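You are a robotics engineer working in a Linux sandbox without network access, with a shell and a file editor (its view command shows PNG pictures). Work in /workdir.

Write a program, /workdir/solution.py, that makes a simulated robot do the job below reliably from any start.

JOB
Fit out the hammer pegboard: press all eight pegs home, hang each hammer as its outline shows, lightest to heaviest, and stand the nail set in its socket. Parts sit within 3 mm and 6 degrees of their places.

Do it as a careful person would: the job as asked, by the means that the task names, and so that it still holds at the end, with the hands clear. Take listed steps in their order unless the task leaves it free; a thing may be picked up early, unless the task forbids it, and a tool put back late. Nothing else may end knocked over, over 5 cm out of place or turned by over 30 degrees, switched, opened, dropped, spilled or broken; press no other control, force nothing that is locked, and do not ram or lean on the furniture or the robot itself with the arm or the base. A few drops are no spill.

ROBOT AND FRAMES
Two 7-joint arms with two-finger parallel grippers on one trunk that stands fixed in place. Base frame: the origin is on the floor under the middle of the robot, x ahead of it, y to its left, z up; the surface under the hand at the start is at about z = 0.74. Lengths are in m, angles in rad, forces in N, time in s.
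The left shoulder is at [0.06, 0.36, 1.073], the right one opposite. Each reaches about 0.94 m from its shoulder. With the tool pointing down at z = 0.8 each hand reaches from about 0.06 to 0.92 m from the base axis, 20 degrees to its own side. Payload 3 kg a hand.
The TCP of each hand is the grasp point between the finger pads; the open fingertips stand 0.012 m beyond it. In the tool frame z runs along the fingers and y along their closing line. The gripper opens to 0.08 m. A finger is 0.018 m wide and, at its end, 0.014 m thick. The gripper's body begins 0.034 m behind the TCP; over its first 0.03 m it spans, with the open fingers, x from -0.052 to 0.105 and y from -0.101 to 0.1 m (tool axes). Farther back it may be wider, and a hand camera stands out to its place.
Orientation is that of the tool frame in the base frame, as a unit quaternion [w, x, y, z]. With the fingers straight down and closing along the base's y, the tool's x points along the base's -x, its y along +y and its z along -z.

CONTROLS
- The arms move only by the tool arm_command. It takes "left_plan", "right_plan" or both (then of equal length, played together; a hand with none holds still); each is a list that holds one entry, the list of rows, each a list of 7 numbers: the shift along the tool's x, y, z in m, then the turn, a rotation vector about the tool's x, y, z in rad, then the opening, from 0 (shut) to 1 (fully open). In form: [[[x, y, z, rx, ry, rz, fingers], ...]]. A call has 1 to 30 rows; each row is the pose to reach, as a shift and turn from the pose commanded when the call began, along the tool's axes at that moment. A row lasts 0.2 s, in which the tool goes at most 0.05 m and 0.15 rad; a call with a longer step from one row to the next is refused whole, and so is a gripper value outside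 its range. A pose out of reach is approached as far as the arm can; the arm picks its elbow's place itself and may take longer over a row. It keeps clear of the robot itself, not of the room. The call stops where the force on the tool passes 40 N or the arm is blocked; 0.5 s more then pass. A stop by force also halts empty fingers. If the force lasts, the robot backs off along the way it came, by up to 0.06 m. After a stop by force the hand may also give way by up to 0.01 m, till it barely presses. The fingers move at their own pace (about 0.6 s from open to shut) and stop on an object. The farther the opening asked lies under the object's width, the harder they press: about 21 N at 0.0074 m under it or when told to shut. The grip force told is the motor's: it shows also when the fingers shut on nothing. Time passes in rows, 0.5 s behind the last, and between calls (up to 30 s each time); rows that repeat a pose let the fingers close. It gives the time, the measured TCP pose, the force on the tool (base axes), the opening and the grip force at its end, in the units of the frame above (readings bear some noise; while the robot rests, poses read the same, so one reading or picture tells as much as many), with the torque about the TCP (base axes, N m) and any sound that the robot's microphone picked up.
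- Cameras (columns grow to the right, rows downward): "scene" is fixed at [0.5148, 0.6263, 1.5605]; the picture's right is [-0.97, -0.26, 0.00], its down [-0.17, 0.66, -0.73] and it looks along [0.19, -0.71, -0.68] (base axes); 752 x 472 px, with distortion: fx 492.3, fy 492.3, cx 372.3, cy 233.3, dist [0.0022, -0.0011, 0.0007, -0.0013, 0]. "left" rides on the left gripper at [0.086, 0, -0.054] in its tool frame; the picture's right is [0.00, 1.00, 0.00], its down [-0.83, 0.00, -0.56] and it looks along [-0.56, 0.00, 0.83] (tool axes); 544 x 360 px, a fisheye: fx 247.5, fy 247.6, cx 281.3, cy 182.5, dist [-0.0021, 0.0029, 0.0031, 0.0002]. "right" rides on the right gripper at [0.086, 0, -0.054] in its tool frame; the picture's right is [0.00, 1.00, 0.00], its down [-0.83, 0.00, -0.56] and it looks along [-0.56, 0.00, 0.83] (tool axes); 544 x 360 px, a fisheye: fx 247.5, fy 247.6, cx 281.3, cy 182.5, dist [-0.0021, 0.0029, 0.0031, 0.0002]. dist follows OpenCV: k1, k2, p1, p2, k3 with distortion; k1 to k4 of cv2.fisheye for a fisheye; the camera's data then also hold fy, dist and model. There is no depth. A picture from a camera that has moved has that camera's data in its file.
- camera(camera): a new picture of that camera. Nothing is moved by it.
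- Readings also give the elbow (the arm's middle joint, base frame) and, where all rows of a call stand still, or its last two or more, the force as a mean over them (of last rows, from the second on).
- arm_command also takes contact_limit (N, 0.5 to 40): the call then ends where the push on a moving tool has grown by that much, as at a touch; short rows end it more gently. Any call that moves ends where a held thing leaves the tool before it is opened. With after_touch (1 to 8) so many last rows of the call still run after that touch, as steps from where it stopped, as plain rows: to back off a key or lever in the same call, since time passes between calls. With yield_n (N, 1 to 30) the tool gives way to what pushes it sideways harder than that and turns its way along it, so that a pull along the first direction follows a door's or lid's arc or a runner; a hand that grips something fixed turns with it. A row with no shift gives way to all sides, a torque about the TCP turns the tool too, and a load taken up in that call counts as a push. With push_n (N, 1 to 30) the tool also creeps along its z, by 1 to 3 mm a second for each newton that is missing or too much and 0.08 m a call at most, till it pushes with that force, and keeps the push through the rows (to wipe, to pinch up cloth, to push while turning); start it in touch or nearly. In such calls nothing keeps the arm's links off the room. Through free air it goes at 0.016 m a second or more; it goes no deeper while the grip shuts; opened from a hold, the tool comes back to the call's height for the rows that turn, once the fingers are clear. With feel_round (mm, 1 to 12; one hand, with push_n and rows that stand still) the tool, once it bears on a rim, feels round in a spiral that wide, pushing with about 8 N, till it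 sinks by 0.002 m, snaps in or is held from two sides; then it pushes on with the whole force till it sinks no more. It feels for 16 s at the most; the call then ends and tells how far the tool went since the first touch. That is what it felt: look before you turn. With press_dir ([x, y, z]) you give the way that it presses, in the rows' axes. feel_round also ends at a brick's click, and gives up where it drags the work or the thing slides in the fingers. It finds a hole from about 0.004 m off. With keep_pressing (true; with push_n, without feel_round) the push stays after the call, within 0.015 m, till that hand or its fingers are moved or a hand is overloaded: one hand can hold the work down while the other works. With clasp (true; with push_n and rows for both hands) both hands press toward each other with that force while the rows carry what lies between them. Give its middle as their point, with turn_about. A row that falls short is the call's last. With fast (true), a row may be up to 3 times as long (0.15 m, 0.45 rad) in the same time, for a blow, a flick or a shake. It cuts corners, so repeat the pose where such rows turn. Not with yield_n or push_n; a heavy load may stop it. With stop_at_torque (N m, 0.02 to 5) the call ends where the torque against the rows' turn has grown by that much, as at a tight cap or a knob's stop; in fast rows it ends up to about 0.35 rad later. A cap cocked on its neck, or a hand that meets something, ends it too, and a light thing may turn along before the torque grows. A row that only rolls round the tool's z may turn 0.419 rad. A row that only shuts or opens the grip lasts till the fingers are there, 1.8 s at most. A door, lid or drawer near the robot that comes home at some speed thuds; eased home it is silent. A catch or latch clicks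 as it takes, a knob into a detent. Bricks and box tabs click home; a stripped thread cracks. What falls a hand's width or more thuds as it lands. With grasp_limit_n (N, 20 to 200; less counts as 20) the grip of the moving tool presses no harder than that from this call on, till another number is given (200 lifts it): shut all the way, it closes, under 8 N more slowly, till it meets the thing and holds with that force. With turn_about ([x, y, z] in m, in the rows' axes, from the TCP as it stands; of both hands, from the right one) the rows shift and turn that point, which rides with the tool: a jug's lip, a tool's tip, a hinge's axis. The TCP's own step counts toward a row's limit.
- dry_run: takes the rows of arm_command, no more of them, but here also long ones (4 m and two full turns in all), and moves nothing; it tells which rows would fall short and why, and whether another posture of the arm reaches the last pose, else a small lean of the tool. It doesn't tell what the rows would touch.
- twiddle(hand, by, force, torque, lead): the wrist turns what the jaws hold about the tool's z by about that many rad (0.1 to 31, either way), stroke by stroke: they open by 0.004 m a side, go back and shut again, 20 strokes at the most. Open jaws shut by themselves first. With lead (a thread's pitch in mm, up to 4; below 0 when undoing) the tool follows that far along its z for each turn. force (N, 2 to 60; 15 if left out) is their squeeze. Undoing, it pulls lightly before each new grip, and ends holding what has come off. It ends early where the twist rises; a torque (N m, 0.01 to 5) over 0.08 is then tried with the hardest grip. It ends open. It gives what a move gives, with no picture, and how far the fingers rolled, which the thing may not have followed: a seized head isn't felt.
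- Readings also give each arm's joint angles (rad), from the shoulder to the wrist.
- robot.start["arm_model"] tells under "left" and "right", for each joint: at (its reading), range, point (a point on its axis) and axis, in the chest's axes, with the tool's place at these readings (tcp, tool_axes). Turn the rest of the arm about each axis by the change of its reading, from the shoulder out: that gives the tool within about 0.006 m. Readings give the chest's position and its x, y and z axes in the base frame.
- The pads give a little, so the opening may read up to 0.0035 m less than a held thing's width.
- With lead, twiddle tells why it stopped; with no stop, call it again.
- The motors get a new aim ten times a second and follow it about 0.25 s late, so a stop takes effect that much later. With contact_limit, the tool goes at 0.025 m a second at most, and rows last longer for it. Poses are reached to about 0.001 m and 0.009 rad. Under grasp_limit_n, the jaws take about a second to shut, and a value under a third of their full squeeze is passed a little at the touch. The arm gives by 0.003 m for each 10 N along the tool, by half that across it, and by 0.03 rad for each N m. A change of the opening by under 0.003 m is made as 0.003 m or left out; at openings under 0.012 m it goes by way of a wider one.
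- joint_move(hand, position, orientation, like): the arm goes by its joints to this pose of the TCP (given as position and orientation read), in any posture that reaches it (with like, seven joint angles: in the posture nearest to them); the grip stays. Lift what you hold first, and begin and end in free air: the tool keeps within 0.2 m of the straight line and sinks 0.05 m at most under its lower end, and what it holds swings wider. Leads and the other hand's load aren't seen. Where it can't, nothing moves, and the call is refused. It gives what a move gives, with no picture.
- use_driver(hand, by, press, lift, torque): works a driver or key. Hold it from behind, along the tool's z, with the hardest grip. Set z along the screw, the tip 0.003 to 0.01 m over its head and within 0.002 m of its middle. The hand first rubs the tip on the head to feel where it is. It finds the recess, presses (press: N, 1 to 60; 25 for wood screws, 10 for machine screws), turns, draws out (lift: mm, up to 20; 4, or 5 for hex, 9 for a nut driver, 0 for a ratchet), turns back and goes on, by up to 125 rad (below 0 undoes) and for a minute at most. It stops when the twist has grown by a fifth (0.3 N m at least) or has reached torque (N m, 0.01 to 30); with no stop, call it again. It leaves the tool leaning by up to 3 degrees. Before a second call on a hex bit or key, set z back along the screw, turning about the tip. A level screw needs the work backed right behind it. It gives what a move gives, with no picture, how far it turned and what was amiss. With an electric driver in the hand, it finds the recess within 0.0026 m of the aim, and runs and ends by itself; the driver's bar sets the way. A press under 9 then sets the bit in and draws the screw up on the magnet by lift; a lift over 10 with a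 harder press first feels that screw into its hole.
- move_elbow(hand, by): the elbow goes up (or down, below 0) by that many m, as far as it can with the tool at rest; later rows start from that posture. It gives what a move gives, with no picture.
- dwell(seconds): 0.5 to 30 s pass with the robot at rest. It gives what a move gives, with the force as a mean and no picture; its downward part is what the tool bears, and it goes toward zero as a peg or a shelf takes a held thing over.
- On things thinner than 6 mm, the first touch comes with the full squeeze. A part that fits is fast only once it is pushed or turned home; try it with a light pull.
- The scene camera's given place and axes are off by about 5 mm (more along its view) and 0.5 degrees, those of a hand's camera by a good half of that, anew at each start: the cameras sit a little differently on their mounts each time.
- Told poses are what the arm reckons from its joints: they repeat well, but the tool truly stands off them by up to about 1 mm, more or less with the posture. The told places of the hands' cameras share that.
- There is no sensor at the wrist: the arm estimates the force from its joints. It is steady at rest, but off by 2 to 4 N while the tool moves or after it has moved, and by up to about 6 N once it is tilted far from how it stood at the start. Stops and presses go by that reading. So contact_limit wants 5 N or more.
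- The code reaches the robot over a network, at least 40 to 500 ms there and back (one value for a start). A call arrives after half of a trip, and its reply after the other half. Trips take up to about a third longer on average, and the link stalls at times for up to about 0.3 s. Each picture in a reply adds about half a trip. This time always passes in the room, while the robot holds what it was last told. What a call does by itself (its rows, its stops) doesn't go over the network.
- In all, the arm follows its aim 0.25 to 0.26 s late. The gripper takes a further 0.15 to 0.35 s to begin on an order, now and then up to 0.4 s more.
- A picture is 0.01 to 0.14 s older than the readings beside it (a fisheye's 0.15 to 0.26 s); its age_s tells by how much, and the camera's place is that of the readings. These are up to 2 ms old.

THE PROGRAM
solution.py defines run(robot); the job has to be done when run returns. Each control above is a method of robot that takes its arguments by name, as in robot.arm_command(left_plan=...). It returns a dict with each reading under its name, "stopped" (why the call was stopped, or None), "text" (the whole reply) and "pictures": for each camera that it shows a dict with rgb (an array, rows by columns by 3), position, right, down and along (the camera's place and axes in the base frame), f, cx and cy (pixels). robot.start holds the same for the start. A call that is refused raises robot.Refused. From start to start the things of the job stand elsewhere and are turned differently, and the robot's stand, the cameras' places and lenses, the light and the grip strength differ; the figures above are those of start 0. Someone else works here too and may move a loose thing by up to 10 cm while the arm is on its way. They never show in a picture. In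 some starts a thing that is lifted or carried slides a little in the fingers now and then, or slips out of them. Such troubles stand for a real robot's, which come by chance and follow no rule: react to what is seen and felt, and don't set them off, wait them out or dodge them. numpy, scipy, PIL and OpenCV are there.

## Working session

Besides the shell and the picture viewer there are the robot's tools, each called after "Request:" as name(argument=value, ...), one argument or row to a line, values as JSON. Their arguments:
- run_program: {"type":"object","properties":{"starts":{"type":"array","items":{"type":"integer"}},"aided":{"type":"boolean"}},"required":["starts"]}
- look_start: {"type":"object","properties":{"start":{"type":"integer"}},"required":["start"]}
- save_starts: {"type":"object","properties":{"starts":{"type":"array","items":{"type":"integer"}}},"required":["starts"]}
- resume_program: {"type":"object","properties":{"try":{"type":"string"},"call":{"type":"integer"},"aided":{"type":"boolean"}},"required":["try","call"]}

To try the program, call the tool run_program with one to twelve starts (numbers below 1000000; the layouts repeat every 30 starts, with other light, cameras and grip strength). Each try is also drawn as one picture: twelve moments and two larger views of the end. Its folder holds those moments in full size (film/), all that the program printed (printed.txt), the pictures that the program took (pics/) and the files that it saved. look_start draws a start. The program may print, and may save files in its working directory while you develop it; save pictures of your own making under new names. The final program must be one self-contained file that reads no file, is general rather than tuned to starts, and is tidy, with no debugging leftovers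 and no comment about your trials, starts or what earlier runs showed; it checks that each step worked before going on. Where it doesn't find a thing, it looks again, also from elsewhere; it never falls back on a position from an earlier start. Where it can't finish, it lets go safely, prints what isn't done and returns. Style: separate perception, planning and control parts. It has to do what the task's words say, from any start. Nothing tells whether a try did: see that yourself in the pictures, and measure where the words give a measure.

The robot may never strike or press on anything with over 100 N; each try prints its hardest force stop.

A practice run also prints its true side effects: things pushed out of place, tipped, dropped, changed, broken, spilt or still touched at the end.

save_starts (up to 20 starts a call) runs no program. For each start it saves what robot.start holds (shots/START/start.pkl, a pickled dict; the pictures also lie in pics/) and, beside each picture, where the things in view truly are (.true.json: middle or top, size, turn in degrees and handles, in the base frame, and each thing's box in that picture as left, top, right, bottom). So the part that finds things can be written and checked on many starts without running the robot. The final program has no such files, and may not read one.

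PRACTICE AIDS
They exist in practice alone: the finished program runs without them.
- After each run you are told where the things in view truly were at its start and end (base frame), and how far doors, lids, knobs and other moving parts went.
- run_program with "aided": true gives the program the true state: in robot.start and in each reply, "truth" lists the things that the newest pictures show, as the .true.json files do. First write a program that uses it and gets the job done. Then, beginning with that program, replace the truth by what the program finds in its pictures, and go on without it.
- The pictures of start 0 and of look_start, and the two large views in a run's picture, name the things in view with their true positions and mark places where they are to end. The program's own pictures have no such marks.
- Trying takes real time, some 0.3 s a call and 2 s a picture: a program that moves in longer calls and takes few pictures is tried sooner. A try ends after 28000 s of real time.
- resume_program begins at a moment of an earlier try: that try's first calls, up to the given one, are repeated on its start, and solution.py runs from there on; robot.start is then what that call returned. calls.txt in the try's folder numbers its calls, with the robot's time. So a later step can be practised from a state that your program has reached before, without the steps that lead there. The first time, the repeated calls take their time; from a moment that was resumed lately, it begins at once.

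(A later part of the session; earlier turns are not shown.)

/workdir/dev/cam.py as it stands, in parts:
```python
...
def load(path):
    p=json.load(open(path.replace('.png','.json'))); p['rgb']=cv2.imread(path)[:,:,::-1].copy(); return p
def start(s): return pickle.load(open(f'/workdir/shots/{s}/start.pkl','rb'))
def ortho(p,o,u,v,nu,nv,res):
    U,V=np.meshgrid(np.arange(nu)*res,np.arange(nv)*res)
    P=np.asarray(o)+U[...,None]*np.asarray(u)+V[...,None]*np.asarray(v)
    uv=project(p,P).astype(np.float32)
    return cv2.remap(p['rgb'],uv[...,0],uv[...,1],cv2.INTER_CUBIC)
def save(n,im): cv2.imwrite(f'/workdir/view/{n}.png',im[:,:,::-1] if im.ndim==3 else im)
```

```bash
cd /workdir; cat > dev/base.py <<'EOF'
import numpy as np, cv2, pickle, time
from scipy.spatial.transform import Rotation as Rot
np.set_printoptions(precision=4,suppress=True,linewidth=200)
DOWN=np.array([[-1,0,0],[0,1,0],[0,0,-1.]])
def rot(v): return Rot.from_rotvec(v).as_matrix()
def pitch(a): return rot([0,-a,0])@DOWN
def rz(a): return rot([0,0,a])
def q2R(q): return Rot.from_quat([q[1],q[2],q[3],q[0]]).as_matrix()
def R2q(R):
    x,y,z,w=Rot.from_matrix(R).as_quat(); return [float(w),float(x),float(y),float(z)]
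class Bot:
    def __init__(s,robot):
        s.r=robot; s.last=robot.start; s.grip={h:min(1,s.last[h+'_opening']/0.08) for h in('left','right')}; s.log=[]
    def pose(s,h): return np.array(s.last[h+'_position']),q2R(s.last[h+'_orientation'])
    def note(s,tag,h,rep):
        s.last={**s.last,**rep}
        L=s.last
        print(f"{tag:10s} t={L['t']:.1f} p={np.array(L[h+'_position'])} z={q2R(L[h+'_orientation'])[:,2].round(3)} F={L[h+'_wrist_force']} T={L[h+'_torque']} o={L[h+'_opening']} g={L[h+'_gripper_force']} q={L[h+'_joint angles']} stop={rep['stopped']} pics={list(rep.get('pictures',{}))}")
    def rows(s,h,p,R,grip=None,step=0.04,turn=0.12,hold=0):
        p0,R0=s.pose(h); d=R0.T@(np.array(p)-p0); w=Rot.from_matrix(R0.T@R).as_rotvec()
        n=max(1,int(np.ceil(max(np.linalg.norm(d)/step,np.linalg.norm(w)/turn))))
        if grip is not None: s.grip[h]=grip
        return [[*map(float,d*min(k,n)/n),*map(float,w*min(k,n)/n),float(s.grip[h])] for k in range(1,n+1+hold)]
    def move(s,h,p,R,grip=None,step=0.04,turn=0.12,hold=0,tag='move',**kw):
        rep=s.r.arm_command(**{h+'_plan':[s.rows(h,p,R,grip,step,turn,hold)]},**kw); s.note(tag,h,rep); return rep
    def jm(s,h,p,R,like=None):
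        kw={} if like is None else {'like':[float(x) for x in like]}
        try:
            rep=s.r.joint_move(hand=h,position=[float(x) for x in p],orientation=R2q(R),**kw); s.note('jm',h,rep); return rep
        except s.r.Refused as e: print('refused',e)
    def pic(s,c,tag=''):
        rep=s.r.camera(camera=c); s.log.append((tag,c,rep['pictures'][c],{k:v for k,v in s.last.items() if k not in('pictures','text','arm_model')},rep.get('truth')))
        print('pic',len(s.log)-1,tag,c); return rep
    def dump(s): pickle.dump(s.log,open('log.pkl','wb'))
EOF
cat > dev/e1.py <<'EOF'
def run(robot):
    b=Bot(robot); h='right'
    print(robot.start.get('truth'))
    t=time.time()
    rep=b.move(h,(0.6,-0.2,1.05),pitch(0.9)); print(rep['text']); print(rep.keys(),time.time()-t)
    rep=b.pic(h,'board'); print(rep['text'],rep.keys(),time.time()-t)
    for p,a in [((0.7,-0.24,1.05),0.9),((0.79,-0.24,1.06),0.9),((0.79,-0.12,1.07),0.9),((0.79,0.0,1.07),0.9),((0.72,-0.12,1.0),0.9),((0.76,-0.3,0.95),0.3),((0.7,-0.3,0.88),0.0),((0.72,-0.43,0.83),0.0),((0.7,-0.19,0.87),0.0),((0.68,-0.065,0.87),0.0),((0.66,-0.15,0.88),0.0)]:
        b.move(h,p,pitch(a)); b.pic(h,'v')
    b.move(h,(0.65,-0.2,1.05),pitch(0.6))
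    print(robot.dry_run(right_plan=[b.rows(h,(0.75,-0.2,1.0),pitch(np.pi/2))])['text'])
    print(robot.dry_run(right_plan=[b.rows(h,(0.82,-0.33,1.0),pitch(np.pi/2))])['text'])
    t=time.time()
    rep=b.jm(h,(0.72,-0.2,1.0),pitch(np.pi/2),[1.18,0.44,-0.87,2.22,-2.7,0.87,-3.08]); print(time.time()-t)
    if rep:
        print(rep['text'])
        b.pic(h,'flip'); b.pic('scene','flip')
        for p in [(0.8,-0.2,1.0),(0.8,-0.1,1.0),(0.8,0.0,1.0),(0.8,-0.15,1.0),(0.8,-0.26,1.0),(0.8,-0.33,1.0)]:
            b.move(h,p,pitch(np.pi/2)); b.pic(h,'flip')
    b.dump()
EOF
cat dev/base.py dev/e1.py > solution.py
```

```text
(no output)
```

Request:
run_program(
  starts=[0],
  aided=true,
)

```text
start 0: the program ran to its end; ended at 54 s after 42 calls; force stops 0; side effects: none; picture: runs/004_start0/film.png
truly, at the start (base frame, m): yellow tack hammer middle [0.656, -0.193, 0.748], turned -102.0 degrees; green curved claw hammer middle [0.729, -0.333, 0.751], turned -87.0 degrees; black straight claw hammer middle [0.695, 0.205, 0.752], turned -90.0 degrees; white cross peen hammer middle [0.75, 0.038, 0.753], turned -85.0 degrees; nail set middle [0.684, -0.434, 0.756], turned -90.0 degrees; hammer peg middle [0.622, -0.041, 0.782], turned -90.0 degrees; hammer peg middle [0.622, -0.089, 0.782], turned -90.0 degrees; hammer peg middle [0.664, -0.041, 0.782], turned -90.0 degrees; hammer peg middle [0.664, -0.089, 0.782], turned -90.0 degrees; hammer peg middle [0.706, -0.041, 0.782], turned -90.0 degrees; hammer peg middle [0.706, -0.089, 0.782], turned -90.0 degrees; hammer peg middle [0.748, -0.041, 0.782], turned -90.0 degrees; hammer peg middle [0.748, -0.089, 0.782], turned -90.0 degrees
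truly, at the end (base frame, m): yellow tack hammer middle [0.656, -0.193, 0.748], turned -102.0 degrees; green curved claw hammer middle [0.729, -0.333, 0.751], turned -87.0 degrees; black straight claw hammer middle [0.695, 0.205, 0.752], turned -90.0 degrees; white cross peen hammer middle [0.75, 0.038, 0.753], turned -85.0 degrees; nail set middle [0.684, -0.434, 0.756], turned -90.0 degrees; hammer peg middle [0.622, -0.041, 0.782], turned -90.0 degrees; hammer peg middle [0.622, -0.089, 0.782], turned -90.0 degrees; hammer peg middle [0.664, -0.041, 0.782], turned -90.0 degrees; hammer peg middle [0.664, -0.089, 0.782], turned -90.0 degrees; hammer peg middle [0.706, -0.041, 0.782], turned -90.0 degrees; hammer peg middle [0.706, -0.089, 0.782], turned -90.0 degrees; hammer peg middle [0.748, -0.041, 0.782], turned -90.0 degrees; hammer peg middle [0.748, -0.089, 0.782], turned -90.0 degrees; scrap tray middle [0.71, -0.6, 0.753], turned -90.0 degrees; worn face middle [0.583, -0.55, 0.757], turned -90.0 degrees
es the last pose)
right hand would fall short: row 8, 9 (row 8: joint 5, 7 at its end (1 is at the shoulder); short by 0.023 m and 0.105 rad; no clear posture reaches the last pose from here; it does with the tool turned by [0.0, 0.0, -0.262] rad about the base axes)
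jm         t=40.6 p=[ 0.72   -0.2005  0.9998] z=[1.    0.003 0.   ] F=[1.3, -3.3, 3.7] T=[0.08, 0.54, 0.37] o=0.08 g=0.2 q=[1.134, 0.497, -0.857, 2.147, -2.709, 0.84, -3.049] stop=None pics=[]
2.3529741764068604
t: 40.6
left_position: [0.5112, 0.1375, 1.2312]
left_orientation: [0.001, 0.0, 1.0, 0.0]
left_wrist_force: [0.6, 2.6, -0.5]
left_torque: [-0.2, -0.04, -0.01]
left_opening: 0.08
left_gripper_force: 0.0
left_joint angles: [0.353, -0.183, 0.096, 1.864, 0.017, 1.459, 0.445]
left_elbow: [0.0791, 0.345, 1.3991]
right_position: [0.72, -0.2005, 0.9998]
right_orientation: [0.707, -0.001, 0.707, 0.001]
right_wrist_force: [1.3, -3.3, 3.7]
right_torque: [0.08, 0.54, 0.37]
right_opening: 0.08
right_gripper_force: 0.2
right_joint angles: [1.134, 0.497, -0.857, 2.147, -2.709, 0.84, -3.049]
right_elbow: [0.2, -0.207, 1.325]
chest position: [0.0001, -0.0, 1.073]
chest axes: [[1.0, 0.0, 0.0], [0.0, 1.0, 0.0], [0.0, 0.0, 1.0]]
pic 12 flip right
pic 13 flip scene
move       t=43.1 p=[ 0.8002 -0.1995  1.0004] z=[1.    0.001 0.   ] F=[0.8, -2.8, 2.8] T=[0.02, 0.51, 0.32] o=0.08 g=0.1 q=[0.963, 0.7, -0.792, 1.826, -2.714, 0.695, -2.979] stop=None pics=[]
pic 14 flip right
move       t=45.1 p=[ 0.7997 -0.0998  0.999 ] z=[ 1.    -0.007 -0.   ] F=[2.1, -2.4, 3.1] T=[0.02, 0.48, 0.28] o=0.08 g=0.1 q=[1.042, 0.78, -0.771, 1.682, -2.442, 0.62, -3.185] stop=None pics=[]
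pic 15 flip right
move       t=47.0 p=[ 0.8004 -0.0002  0.9994] z=[1.    0.003 0.   ] F=[1.6, -2.4, 4.1] T=[0.07, 0.52, 0.2] o=0.08 g=0.1 q=[1.065, 0.881, -0.726, 1.482, -2.159, 0.571, -3.43] stop=None pics=[]
pic 16 flip right
move       t=49.2 p=[ 0.7994 -0.1497  1.001 ] z=[ 1.     0.008 -0.   ] F=[1.9, -1.4, 3.5] T=[0.03, 0.48, 0.14] o=0.08 g=0.1 q=[1.011, 0.731, -0.785, 1.765, -2.604, 0.654, -3.061] stop=None pics=[]
pic 17 flip right
move       t=51.2 p=[ 0.7999 -0.2602  1.0007] z=[1. 0. 0.] F=[0.9, -2.8, 3.3] T=[-0.03, 0.56, 0.3] o=0.08 g=0.1 q=[0.918, 0.679, -0.827, 1.888, -2.854, 0.737, -2.866] stop=None pics=[]
pic 18 flip right
move       t=53.2 p=[ 0.7989 -0.2796  1.0009] z=[ 1.    -0.008  0.003] F=[1.0, -2.5, 4.2] T=[0.13, 0.67, 0.26] o=0.08 g=0.1 q=[1.175, 1.011, -1.178, 1.876, -2.861, 0.658, -2.452] stop=None pics=[]
pic 19 flip right
```

```bash
cd /workdir; ls runs/004_start0 runs/004_start0/pics | head -60; cut -c1-330 runs/004_start0/printed.txt | head -90; cat runs/004_start0/calls.txt | head -12
cd dev; python3 -c "
from cam import *
L=pickle.load(open('../runs/004_start0/log.pkl','rb'))
ims=[cv2.rotate(l[2]['rgb'],cv2.ROTATE_180) for l in L if l[1]=='right']
save('a',np.vstack([np.hstack(ims[i*3:i*3+3]) for i in range(5)]))
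"
```

```text
runs/004_start0:
calls.txt
film
film.png
log.pkl
pics
printed.txt
solution.py

runs/004_start0/pics:
000_left.json
000_left.png
000_right.json
000_right.png
000_scene.json
000_scene.png
002_right.json
002_right.png
005_right.json
005_right.png
007_right.json
007_right.png
009_right.json
009_right.png
012_right.json
012_right.png
014_right.json
014_right.png
017_right.json
017_right.png
019_right.json
019_right.png
021_right.json
021_right.png
024_right.json
024_right.png
026_right.json
026_right.png
029_right.json
029_right.png
035_right.json
035_right.png
036_scene.json
036_scene.png
038_right.json
038_right.png
040_right.json
040_right.png
043_right.json
043_right.png
045_right.json
045_right.png
047_right.json
047_right.png
050_right.json
050_right.png
[{'name': 'yellow tack hammer', 'centre': [0.656, -0.193, 0.748], 'size': [0.078, 0.018, 0.225], 'yaw': -102.0, 'tilt': 90, 'foot_top_z': [0.739, 0.758]}, {'name': 'green curved claw hammer', 'centre': [0.729, -0.333, 0.751], 'size': [0.096, 0.023, 0.25], 'yaw': -87.0, 'tilt': 90, 'foot_top_z': [0.739, 0.764]}, {'name': 'black s
move       t=3.0 p=[ 0.6003 -0.2006  1.0498] z=[ 0.784 -0.001 -0.621] F=[1.2, -2.3, 1.4] T=[0.13, 0.35, 0.06] o=0.08 g=0.0 q=[-0.871, -0.122, 1.037, 2.334, -1.834, 0.061, 2.019] stop=None pics=[]
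t: 3.0
left_position: [0.5114, 0.1375, 1.231]
left_orientation: [0.001, 0.0, 1.0, 0.0]
left_wrist_force: [0.2, 0.0, -0.7]
left_torque: [0.11, 0.03, 0.01]
left_opening: 0.08
left_gripper_force: 0.0
left_joint angles: [0.353, -0.183, 0.094, 1.864, 0.017, 1.457, 0.445]
left_elbow: [0.0791, 0.3451, 1.3991]
right_position: [0.6003, -0.2006, 1.0498]
right_orientation: [0.435, 0.001, 0.9, 0.0]
right_wrist_force: [1.2, -2.3, 1.4]
right_torque: [0.13, 0.35, 0.06]
right_opening: 0.08
right_gripper_force: 0.0
right_joint angles: [-0.871, -0.122, 1.037, 2.334, -1.834, 0.061, 2.019]
right_elbow: [0.116, -0.317, 1.392]
right joints allow a turn about the tool's z of: [0.0, -6.283]
chest position: [0.0002, -0.0001, 1.073]
chest axes: [[1.0, 0.0, -0.0001], [0.0, 1.0, 0.0001], [0.0001, -0.0001, 1.0]]
dict_keys(['stopped', 'text', 't', 'left_position', 'left_orientation', 'left_wrist_force', 'left_torque', 'left_opening', 'left_gripper_force', 'left_joint angles', 'left_elbow', 'right_position', 'right_orientation', 'right_wrist_force', 'right_torque', 'right_opening', 'right_gripper_force', 'right_joint angles', 'right_elbow
pic 0 board right
taken dict_keys(['stopped', 'text', 'taken', 'truth', 'pictures']) 2.2839908599853516
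move       t=5.0 p=[ 0.6999 -0.2393  1.0503] z=[ 0.782  0.001 -0.623] F=[2.5, -0.8, 2.6] T=[0.11, 0.46, -0.05] o=0.08 g=0.1 q=[-0.831, 0.298, 0.979, 2.094, -1.765, 0.258, 1.651] stop=None pics=[]
pic 1 v right
move       t=7.2 p=[ 0.79   -0.2405  1.0591] z=[ 0.783 -0.003 -0.622] F=[1.2, -1.5, 2.2] T=[0.19, 0.33, -0.08] o=0.08 g=0.1 q=[-0.691, 0.581, 0.93, 1.805, -1.641, 0.393, 1.36] stop=None pics=[]
pic 2 v right
move       t=9.5 p=[ 0.7894 -0.1186  1.0714] z=[ 0.784 -0.003 -0.621] F=[1.0, -1.2, 2.0] T=[0.23, 0.35, 0.01] o=0.08 g=0.0 q=[-0.457, 0.646, 0.949, 1.689, -1.616, 0.595, 1.407] stop=None pics=[]
pic 3 v right
move       t=11.5 p=[ 0.7894 -0.0013  1.0693] z=[ 0.783  0.001 -0.622] F=[3.1, -1.3, 3.0] T=[0.17, 0.59, 0.07] o=0.08 g=0.0 q=[-0.187, 0.799, 0.948, 1.47, -1.635, 0.796, 1.407] stop=None pics=[]
pic 4 v right
move       t=13.7 p=[ 0.7209 -0.1198  0.9996] z=[ 0.786  0.005 -0.618] F=[2.2, -0.6, 2.9] T=[0.11, 0.47, 0.01] o=0.08 g=0.0 q=[-0.492, 0.553, 0.922, 1.937, -1.871, 0.546, 1.756] stop=None pics=[]
pic 5 v right
move       t=17.0 p=[ 0.7594 -0.2996  0.9505] z=[ 0.297  0.001 -0.955] F=[1.3, 0.2, 1.4] T=[0.12, 0.33, -0.09] o=0.08 g=0.0 q=[-0.792, 0.798, 1.045, 1.766, -1.0, 0.81, 0.674] stop=None pics=[]
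pic 6 v right
move       t=19.2 p=[ 0.7001 -0.2996  0.8805] z=[ 0.    -0.002 -1.   ] F=[1.2, 0.4, 0.2] T=[0.03, 0.12, -0.07] o=0.08 g=0.0 q=[-0.782, 0.867, 1.03, 1.794, -0.88, 1.018, 0.602] stop=None pics=[]
pic 7 v right
move       t=21.3 p=[ 0.7198 -0.4304  0.8296] z=[-0.006  0.002 -1.   ] F=[-0.4, 0.6, 1.0] T=[-0.04, -0.23, -0.03] o=0.08 g=0.2 q=[-0.88, 0.974, 0.929, 1.689, -0.92, 0.983, 0.401] stop=None pics=[]
pic 8 v right
move       t=25.0 p=[ 0.6997 -0.1914  0.8688] z=[ 0.004 -0.002 -1.   ] F=[0.5, 0.6, 0.1] T=[-0.1, -0.03, 0.06] o=0.08 g=0.1 q=[-0.564, 0.922, 0.998, 1.714, -0.899, 1.031, 0.766] stop=None pics=[]
pic 9 v right
move       t=27.3 p=[ 0.6793 -0.0651  0.8698] z=[ 0.002  0.    -1.   ] F=[1.1, -0.6, 0.1] T=[-0.05, 0.05, -0.07] o=0.08 g=0.2 q=[-0.319, 0.977, 0.988, 1.597, -0.904, 1.08, 0.92] stop=None pics=[]
pic 10 v right
move       t=30.0 p=[ 0.6607 -0.1476  0.8805] z=[-0.002 -0.002 -1.   ] F=[0.6, 0.5, 0.3] T=[-0.09, 0.05, -0.03] o=0.08 g=0.1 q=[-0.555, 0.864, 1.044, 1.817, -0.885, 1.016, 0.855] stop=None pics=[]
pic 11 v right
move       t=32.5 p=[ 0.6512 -0.2014  1.0497] z=[ 0.562  0.001 -0.827] F=[2.2, -0.6, 1.8] T=[-0.02, 0.35, -0.1] o=0.08 g=0.0 q=[-1.148, 0.3, 1.426, 2.224, -1.044, 0.463, 1.049] stop=None pics=[]
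right hand would fall short: row 8, 9 (row 8: joint 5, 7 at its end (1 is at the shoulder); short by 0.004 m and 0.035 rad; another posture of the arm reaches the last pose)
right hand would fall short: row 8, 9 (row 8: joint 5, 7 at its end (1 is at the shoulder); short by 0.023 m and 0.105 rad; no clear posture reaches the last pose from here; it does with the tool turned by [0.0, 0.0, -0.262] rad about the base axes)
jm         t=40.6 p=[ 0.72   -0.2005  0.9998] z=[1.    0.003 0.   ] F=[1.3, -3.3, 3.7] T=[0.08, 0.54, 0.37] o=0.08 g=0.2 q=[1.134, 0.497, -0.857, 2.147, -2.709, 0.84, -3.049] stop=None pics=[]
2.3529741764068604
t: 40.6
left_position: [0.5112, 0.1375, 1.2312]
left_orientation: [0.001, 0.0, 1.0, 0.0]
left_wrist_force: [0.6, 2.6, -0.5]
left_torque: [-0.2, -0.04, -0.01]
left_opening: 0.08
left_gripper_force: 0.0
left_joint angles: [0.353, -0.183, 0.096, 1.864, 0.017, 1.459, 0.445]
left_elbow: [0.0791, 0.345, 1.3991]
right_position: [0.72, -0.2005, 0.9998]
right_orientation: [0.707, -0.001, 0.707, 0.001]
right_wrist_force: [1.3, -3.3, 3.7]
right_torque: [0.08, 0.54, 0.37]
right_opening: 0.08
right_gripper_force: 0.2
right_joint angles: [1.134, 0.497, -0.857, 2.147, -2.709, 0.84, -3.049]
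right_elbow: [0.2, -0.207, 1.325]
chest position: [0.0001, -0.0, 1.073]
chest axes: [[1.0, 0.0, 0.0], [0.0, 1.0, 0.0], [0.0, 0.0, 1.0]]
pic 12 flip right
pic 13 flip scene
move       t=43.1 p=[ 0.8002 -0.1995  1.0004] z=[1.    0.001 0.   ] F=[0.8, -2.8, 2.8] T=[0.02, 0.51, 0.32] o=0.08 g=0.1 q=[0.963, 0.7, -0.792, 1.826, -2.714, 0.695, -2.979] stop=None pics=[]
pic 14 flip right
move       t=45.1 p=[ 0.7997 -0.0998  0.999 ] z=[ 1.    -0.007 -0.   ] F=[2.1, -2.4, 3.1] T=[0.02, 0.48, 0.28] o=0.08 g=0.1 q=[1.042, 0.78, -0.771, 1.682, -2.442, 0.62, -3.185] stop=None pics=[]
pic 15 flip right
move       t=47.0 p=[ 0.8004 -0.0002  0.9994] z=[1.    0.003 0.   ] F=[1.6, -2.4, 4.1] T=[0.07, 0.52, 0.2] o=0.08 g=0.1 q=[1.065, 0.881, -0.726, 1.482, -2.159, 0.571, -3.43] stop=None pics=[]
pic 16 flip right
move       t=49.2 p=[ 0.7994 -0.1497  1.001 ] z=[ 1.     0.008 -0.   ] F=[1.9, -1.4, 3.5] T=[0.03, 0.48, 0.14] o=0.08 g=0.1 q=[1.011, 0.731, -0.785, 1.765, -2.604, 0.654, -3.061] stop=None pics=[]
pic 17 flip right
move       t=51.2 p=[ 0.7999 -0.2602  1.0007] z=[1. 0. 0.] F=[0.9, -2.8, 3.3] T=[-0.03, 0.56, 0.3] o=0.08 g=0.1 q=[0.918, 0.679, -0.827, 1.888, -2.854, 0.737, -2.866] stop=None pics=[]
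pic 18 flip right
move       t=53.2 p=[ 0.7989 -0.2796  1.0009] z=[ 1.    -0.008  0.003] F=[1.0, -2.5, 4.2] T=[0.13, 0.67, 0.26] o=0.08 g=0.1 q=[1.175, 1.011, -1.178, 1.876, -2.861, 0.658, -2.452] stop=None pics=[]
pic 19 flip right
1 3.0 s arm_command
2 3.4 s camera
3 5.0 s arm_command
4 5.4 s camera
5 7.2 s arm_command
6 7.5 s camera
7 9.5 s arm_command
8 9.9 s camera
9 11.5 s arm_command
10 11.9 s camera
11 13.7 s arm_command
12 14.1 s camera
```

View /workdir/view/a.png

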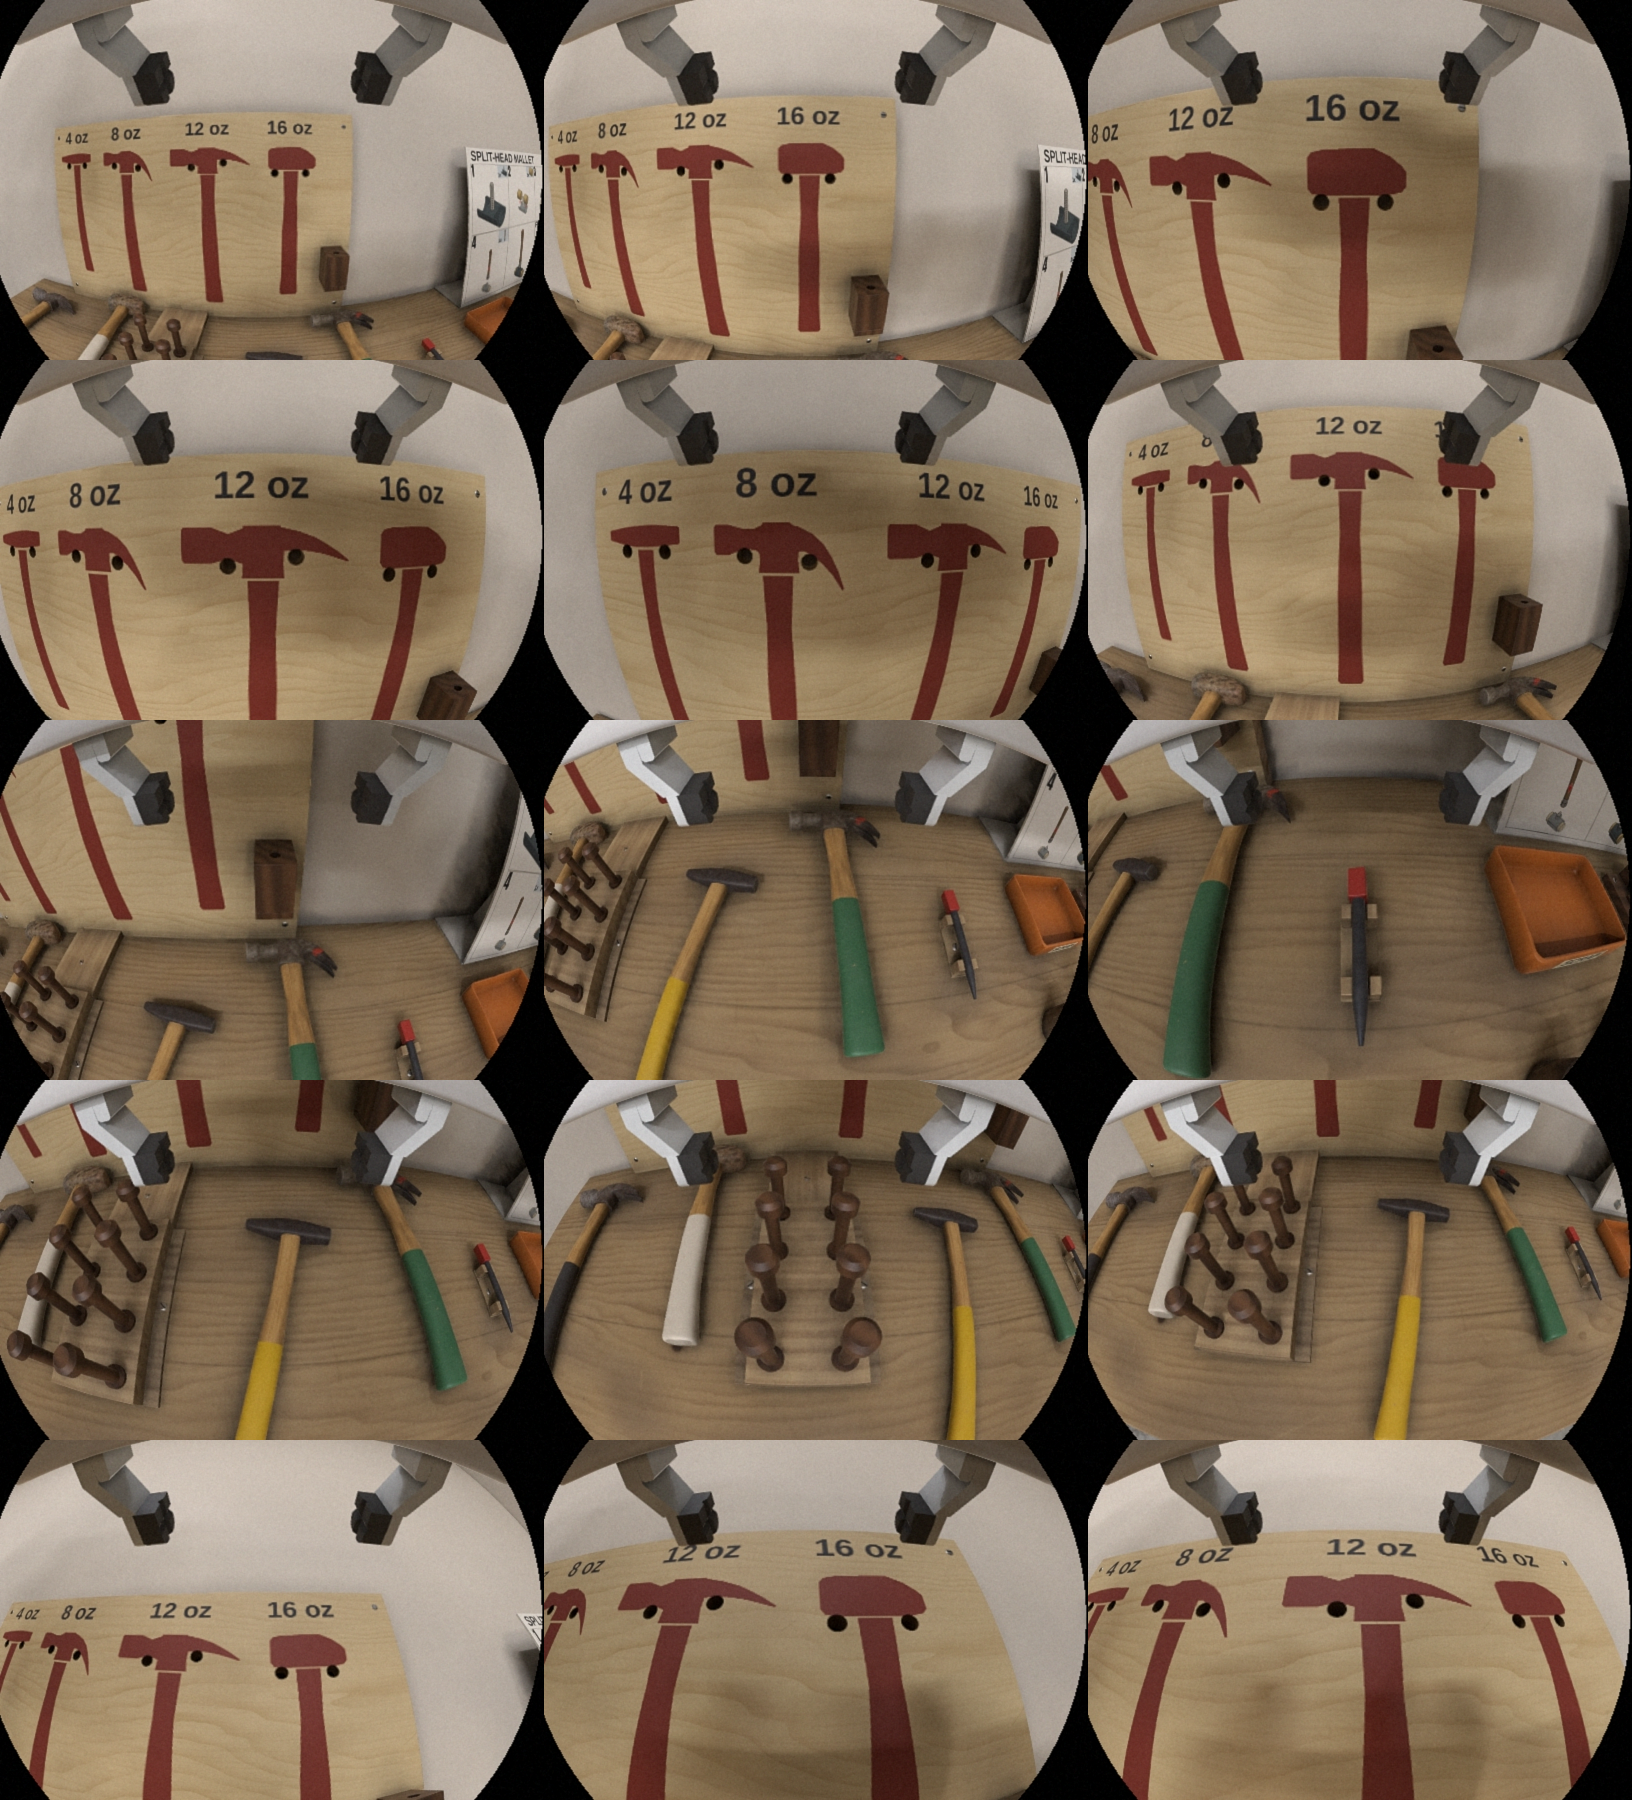

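```bash
cd /workdir/dev; python3 -c "
from cam import *
L=pickle.load(open('../runs/004_start0/log.pkl','rb'))
def crop(i,x0,y0,w,h,f): return cv2.resize(cv2.rotate(L[i][2]['rgb'],cv2.ROTATE_180)[y0:y0+h,x0:x0+w],None,fx=f,fy=f,interpolation=cv2.INTER_CUBIC)
g=lambda im:(255*(im/255.)**0.7).astype(np.uint8)
a=np.hstack([crop(10,170,60,200,260,4),crop(9,0,80,200,260,4)])
b=np.hstack([crop(8,220,130,100,200,4),crop(2,200,130,150,200,4)[:, :],crop(6,200,60,150,200,4)])
save('a',g(np.vstack([a,b])))
p=L[1][2]
save('b',np.vstack([ortho(L[i][2],(0.868,0.22,1.1),(0,-1,0),(0,0,-1),1160,720,0.0005) for i in (0,5)]))
"
```

```text
(no output)
```

View /workdir/view/a.png

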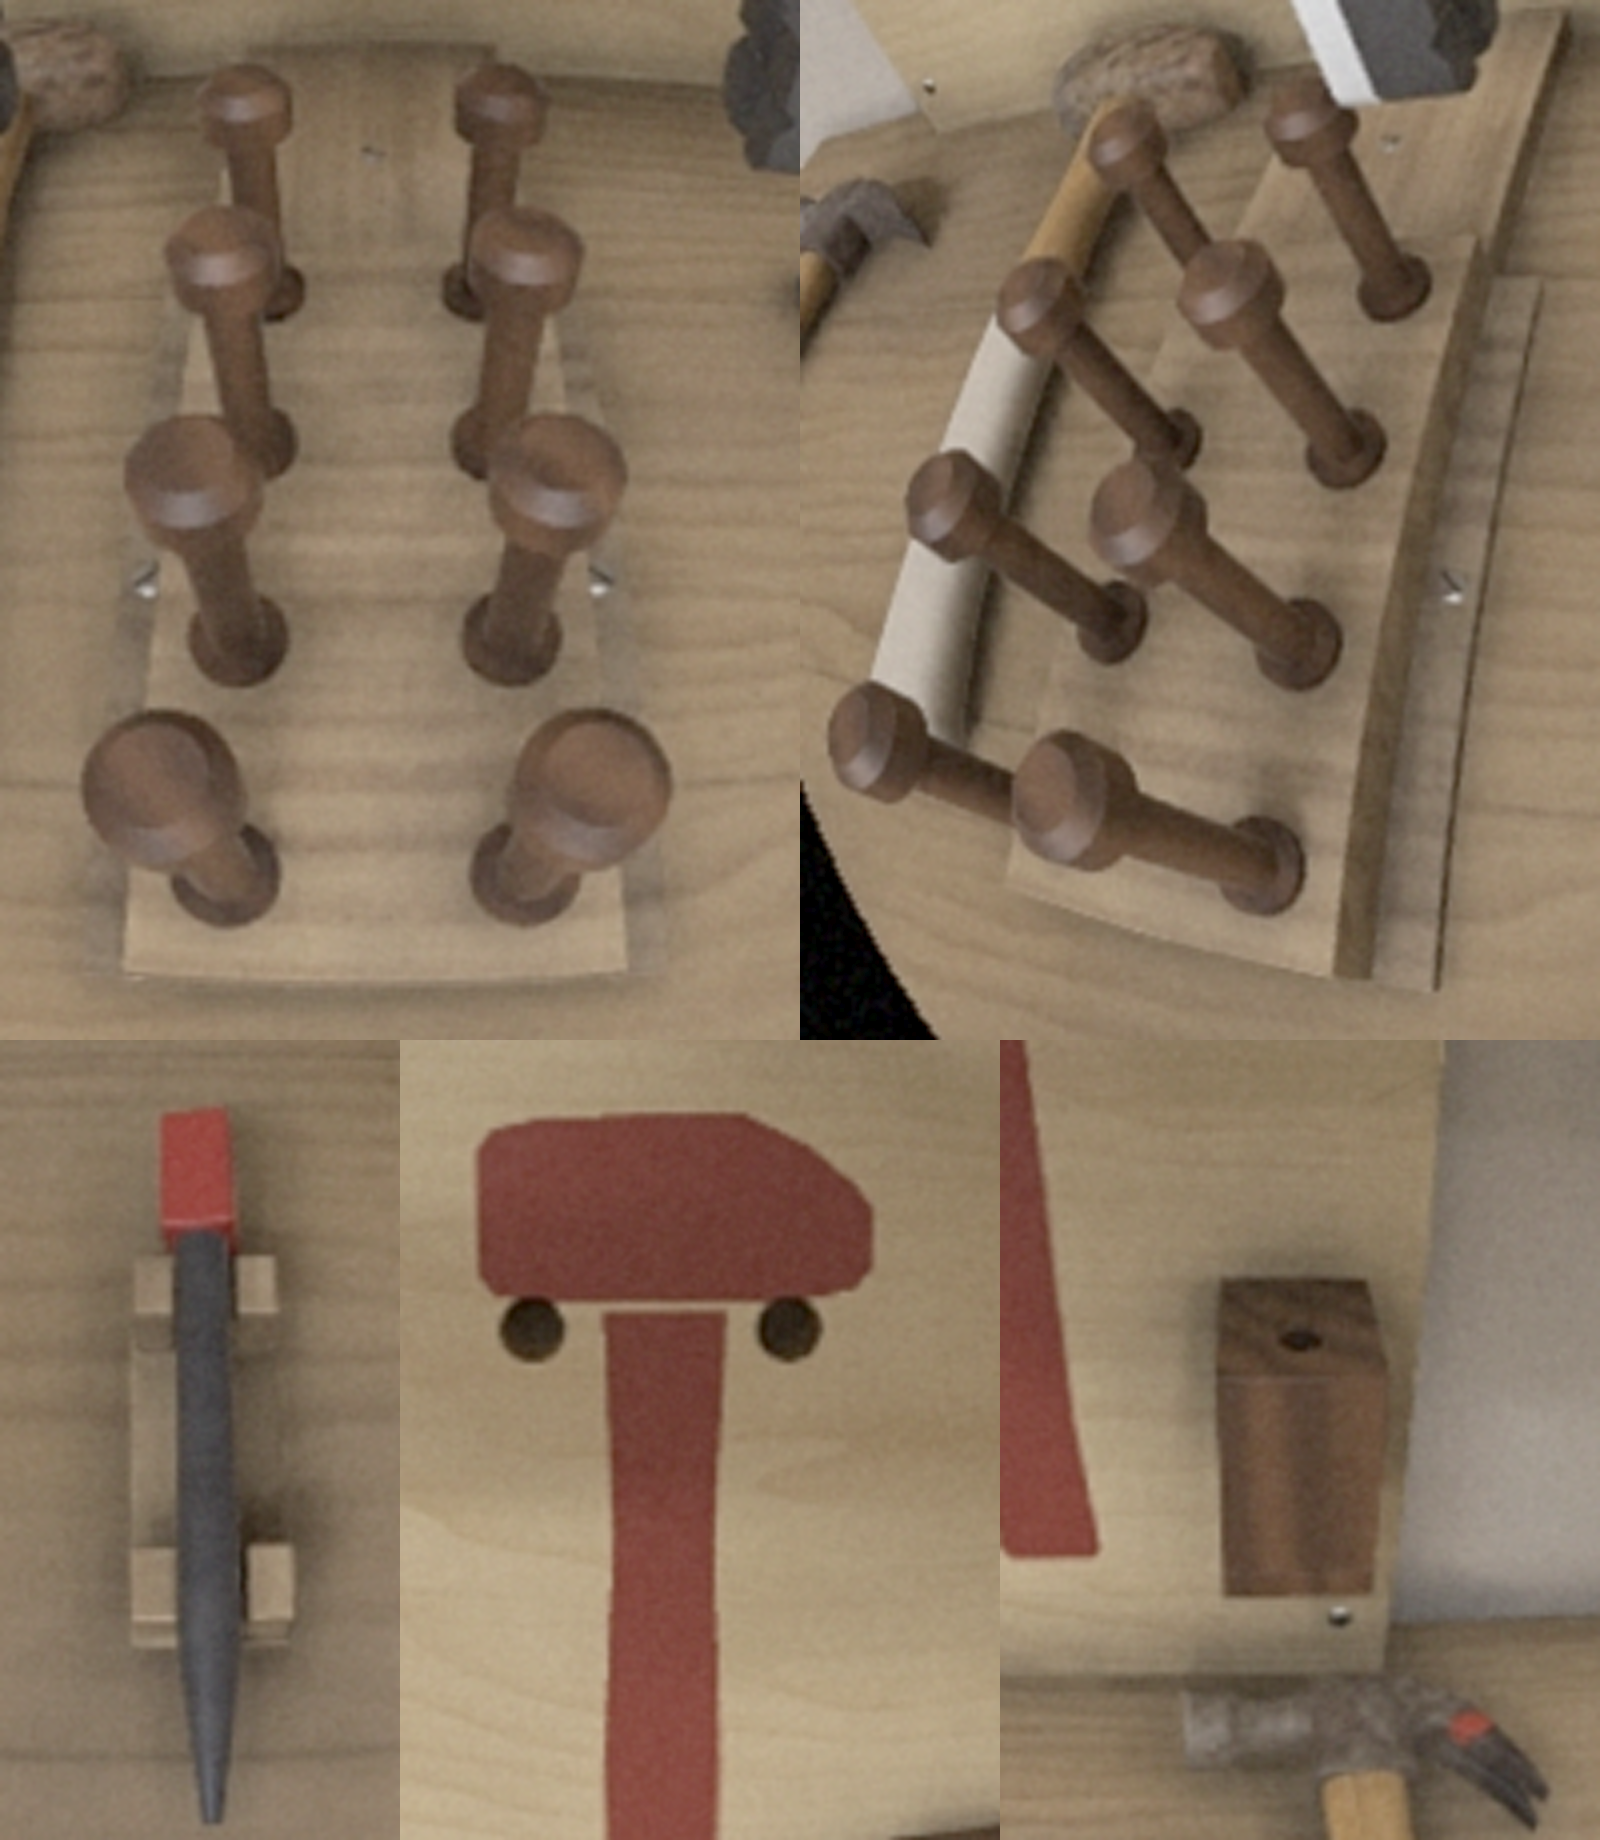

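View /workdir/view/b.png

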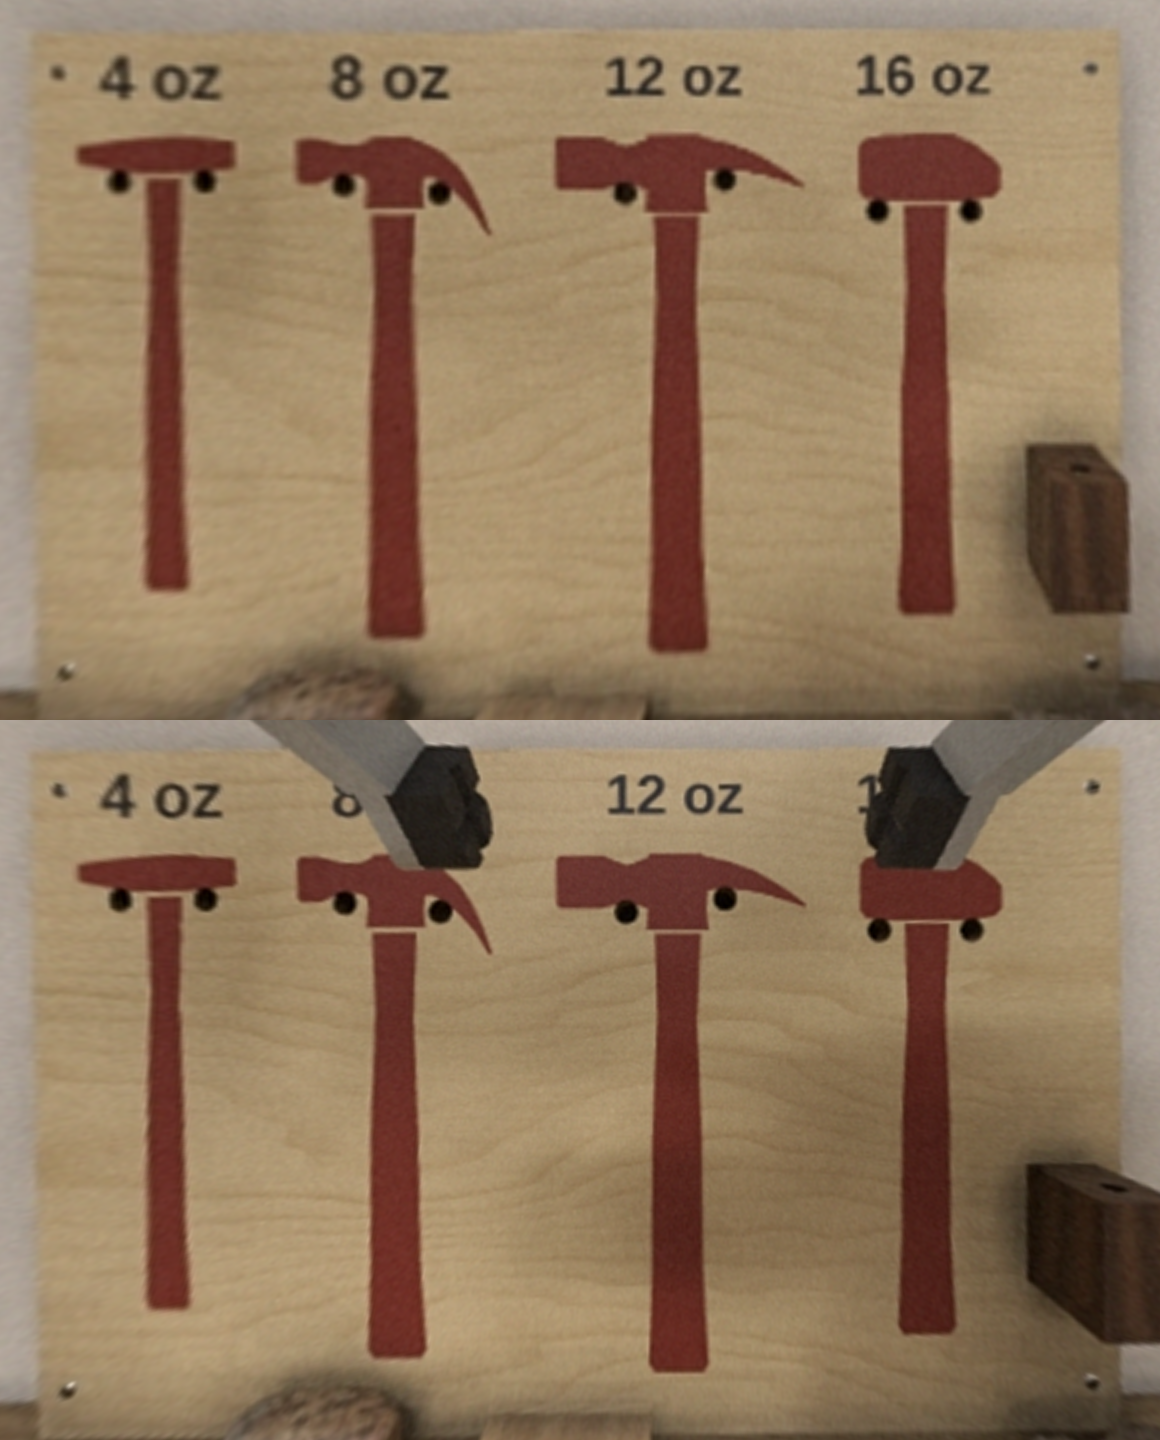

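View /workdir/runs/004_start0/film.png

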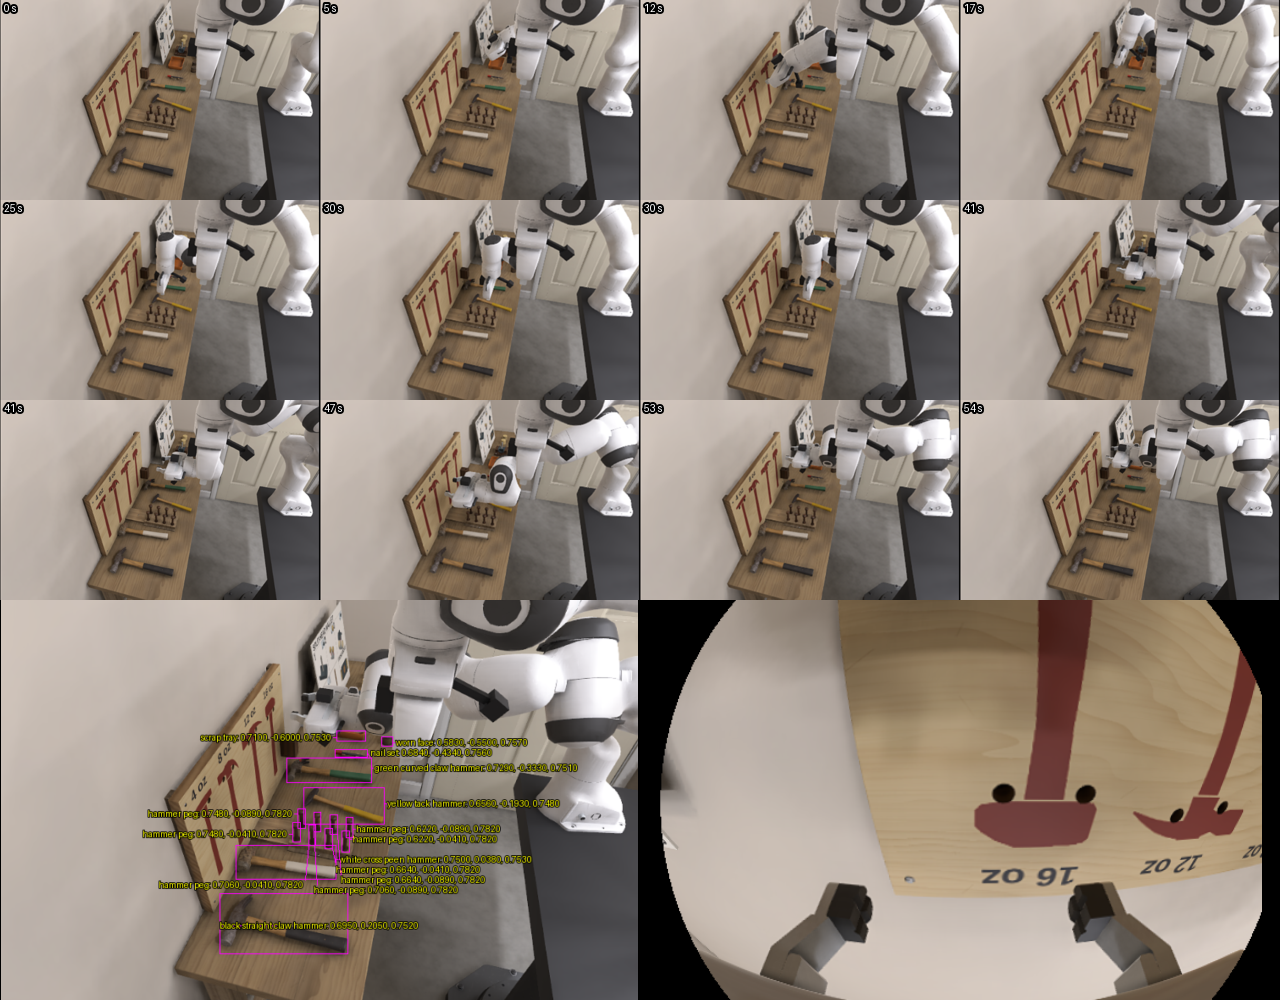

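```bash
cd /workdir; ls runs/004_start0/film; python3 -c "
import cv2,glob
for f in sorted(glob.glob('runs/004_start0/film/*'))[:3]: print(f,cv2.imread(f).shape if f.endswith(('png','jpg')) else '')
"; grep -n -i "allow\|joints" runs/004_start0/printed.txt | cut -c1-200 | head
```

```text
00_0s.png
01_5s.png
02_12s.png
03_17s.png
04_25s.png
05_30s.png
06_30s.png
07_41s.png
08_41s.png
09_47s.png
10_53s.png
11_54s.png
runs/004_start0/film/00_0s.png (400, 640, 3)
runs/004_start0/film/01_5s.png (400, 640, 3)
runs/004_start0/film/02_12s.png (400, 640, 3)
20:right joints allow a turn about the tool's z of: [0.0, -6.283]
23:dict_keys(['stopped', 'text', 't', 'left_position', 'left_orientation', 'left_wrist_force', 'left_torque', 'left_opening', 'left_gripper_force', 'left_joint angles', 'left_elbow', 'right_position',
```

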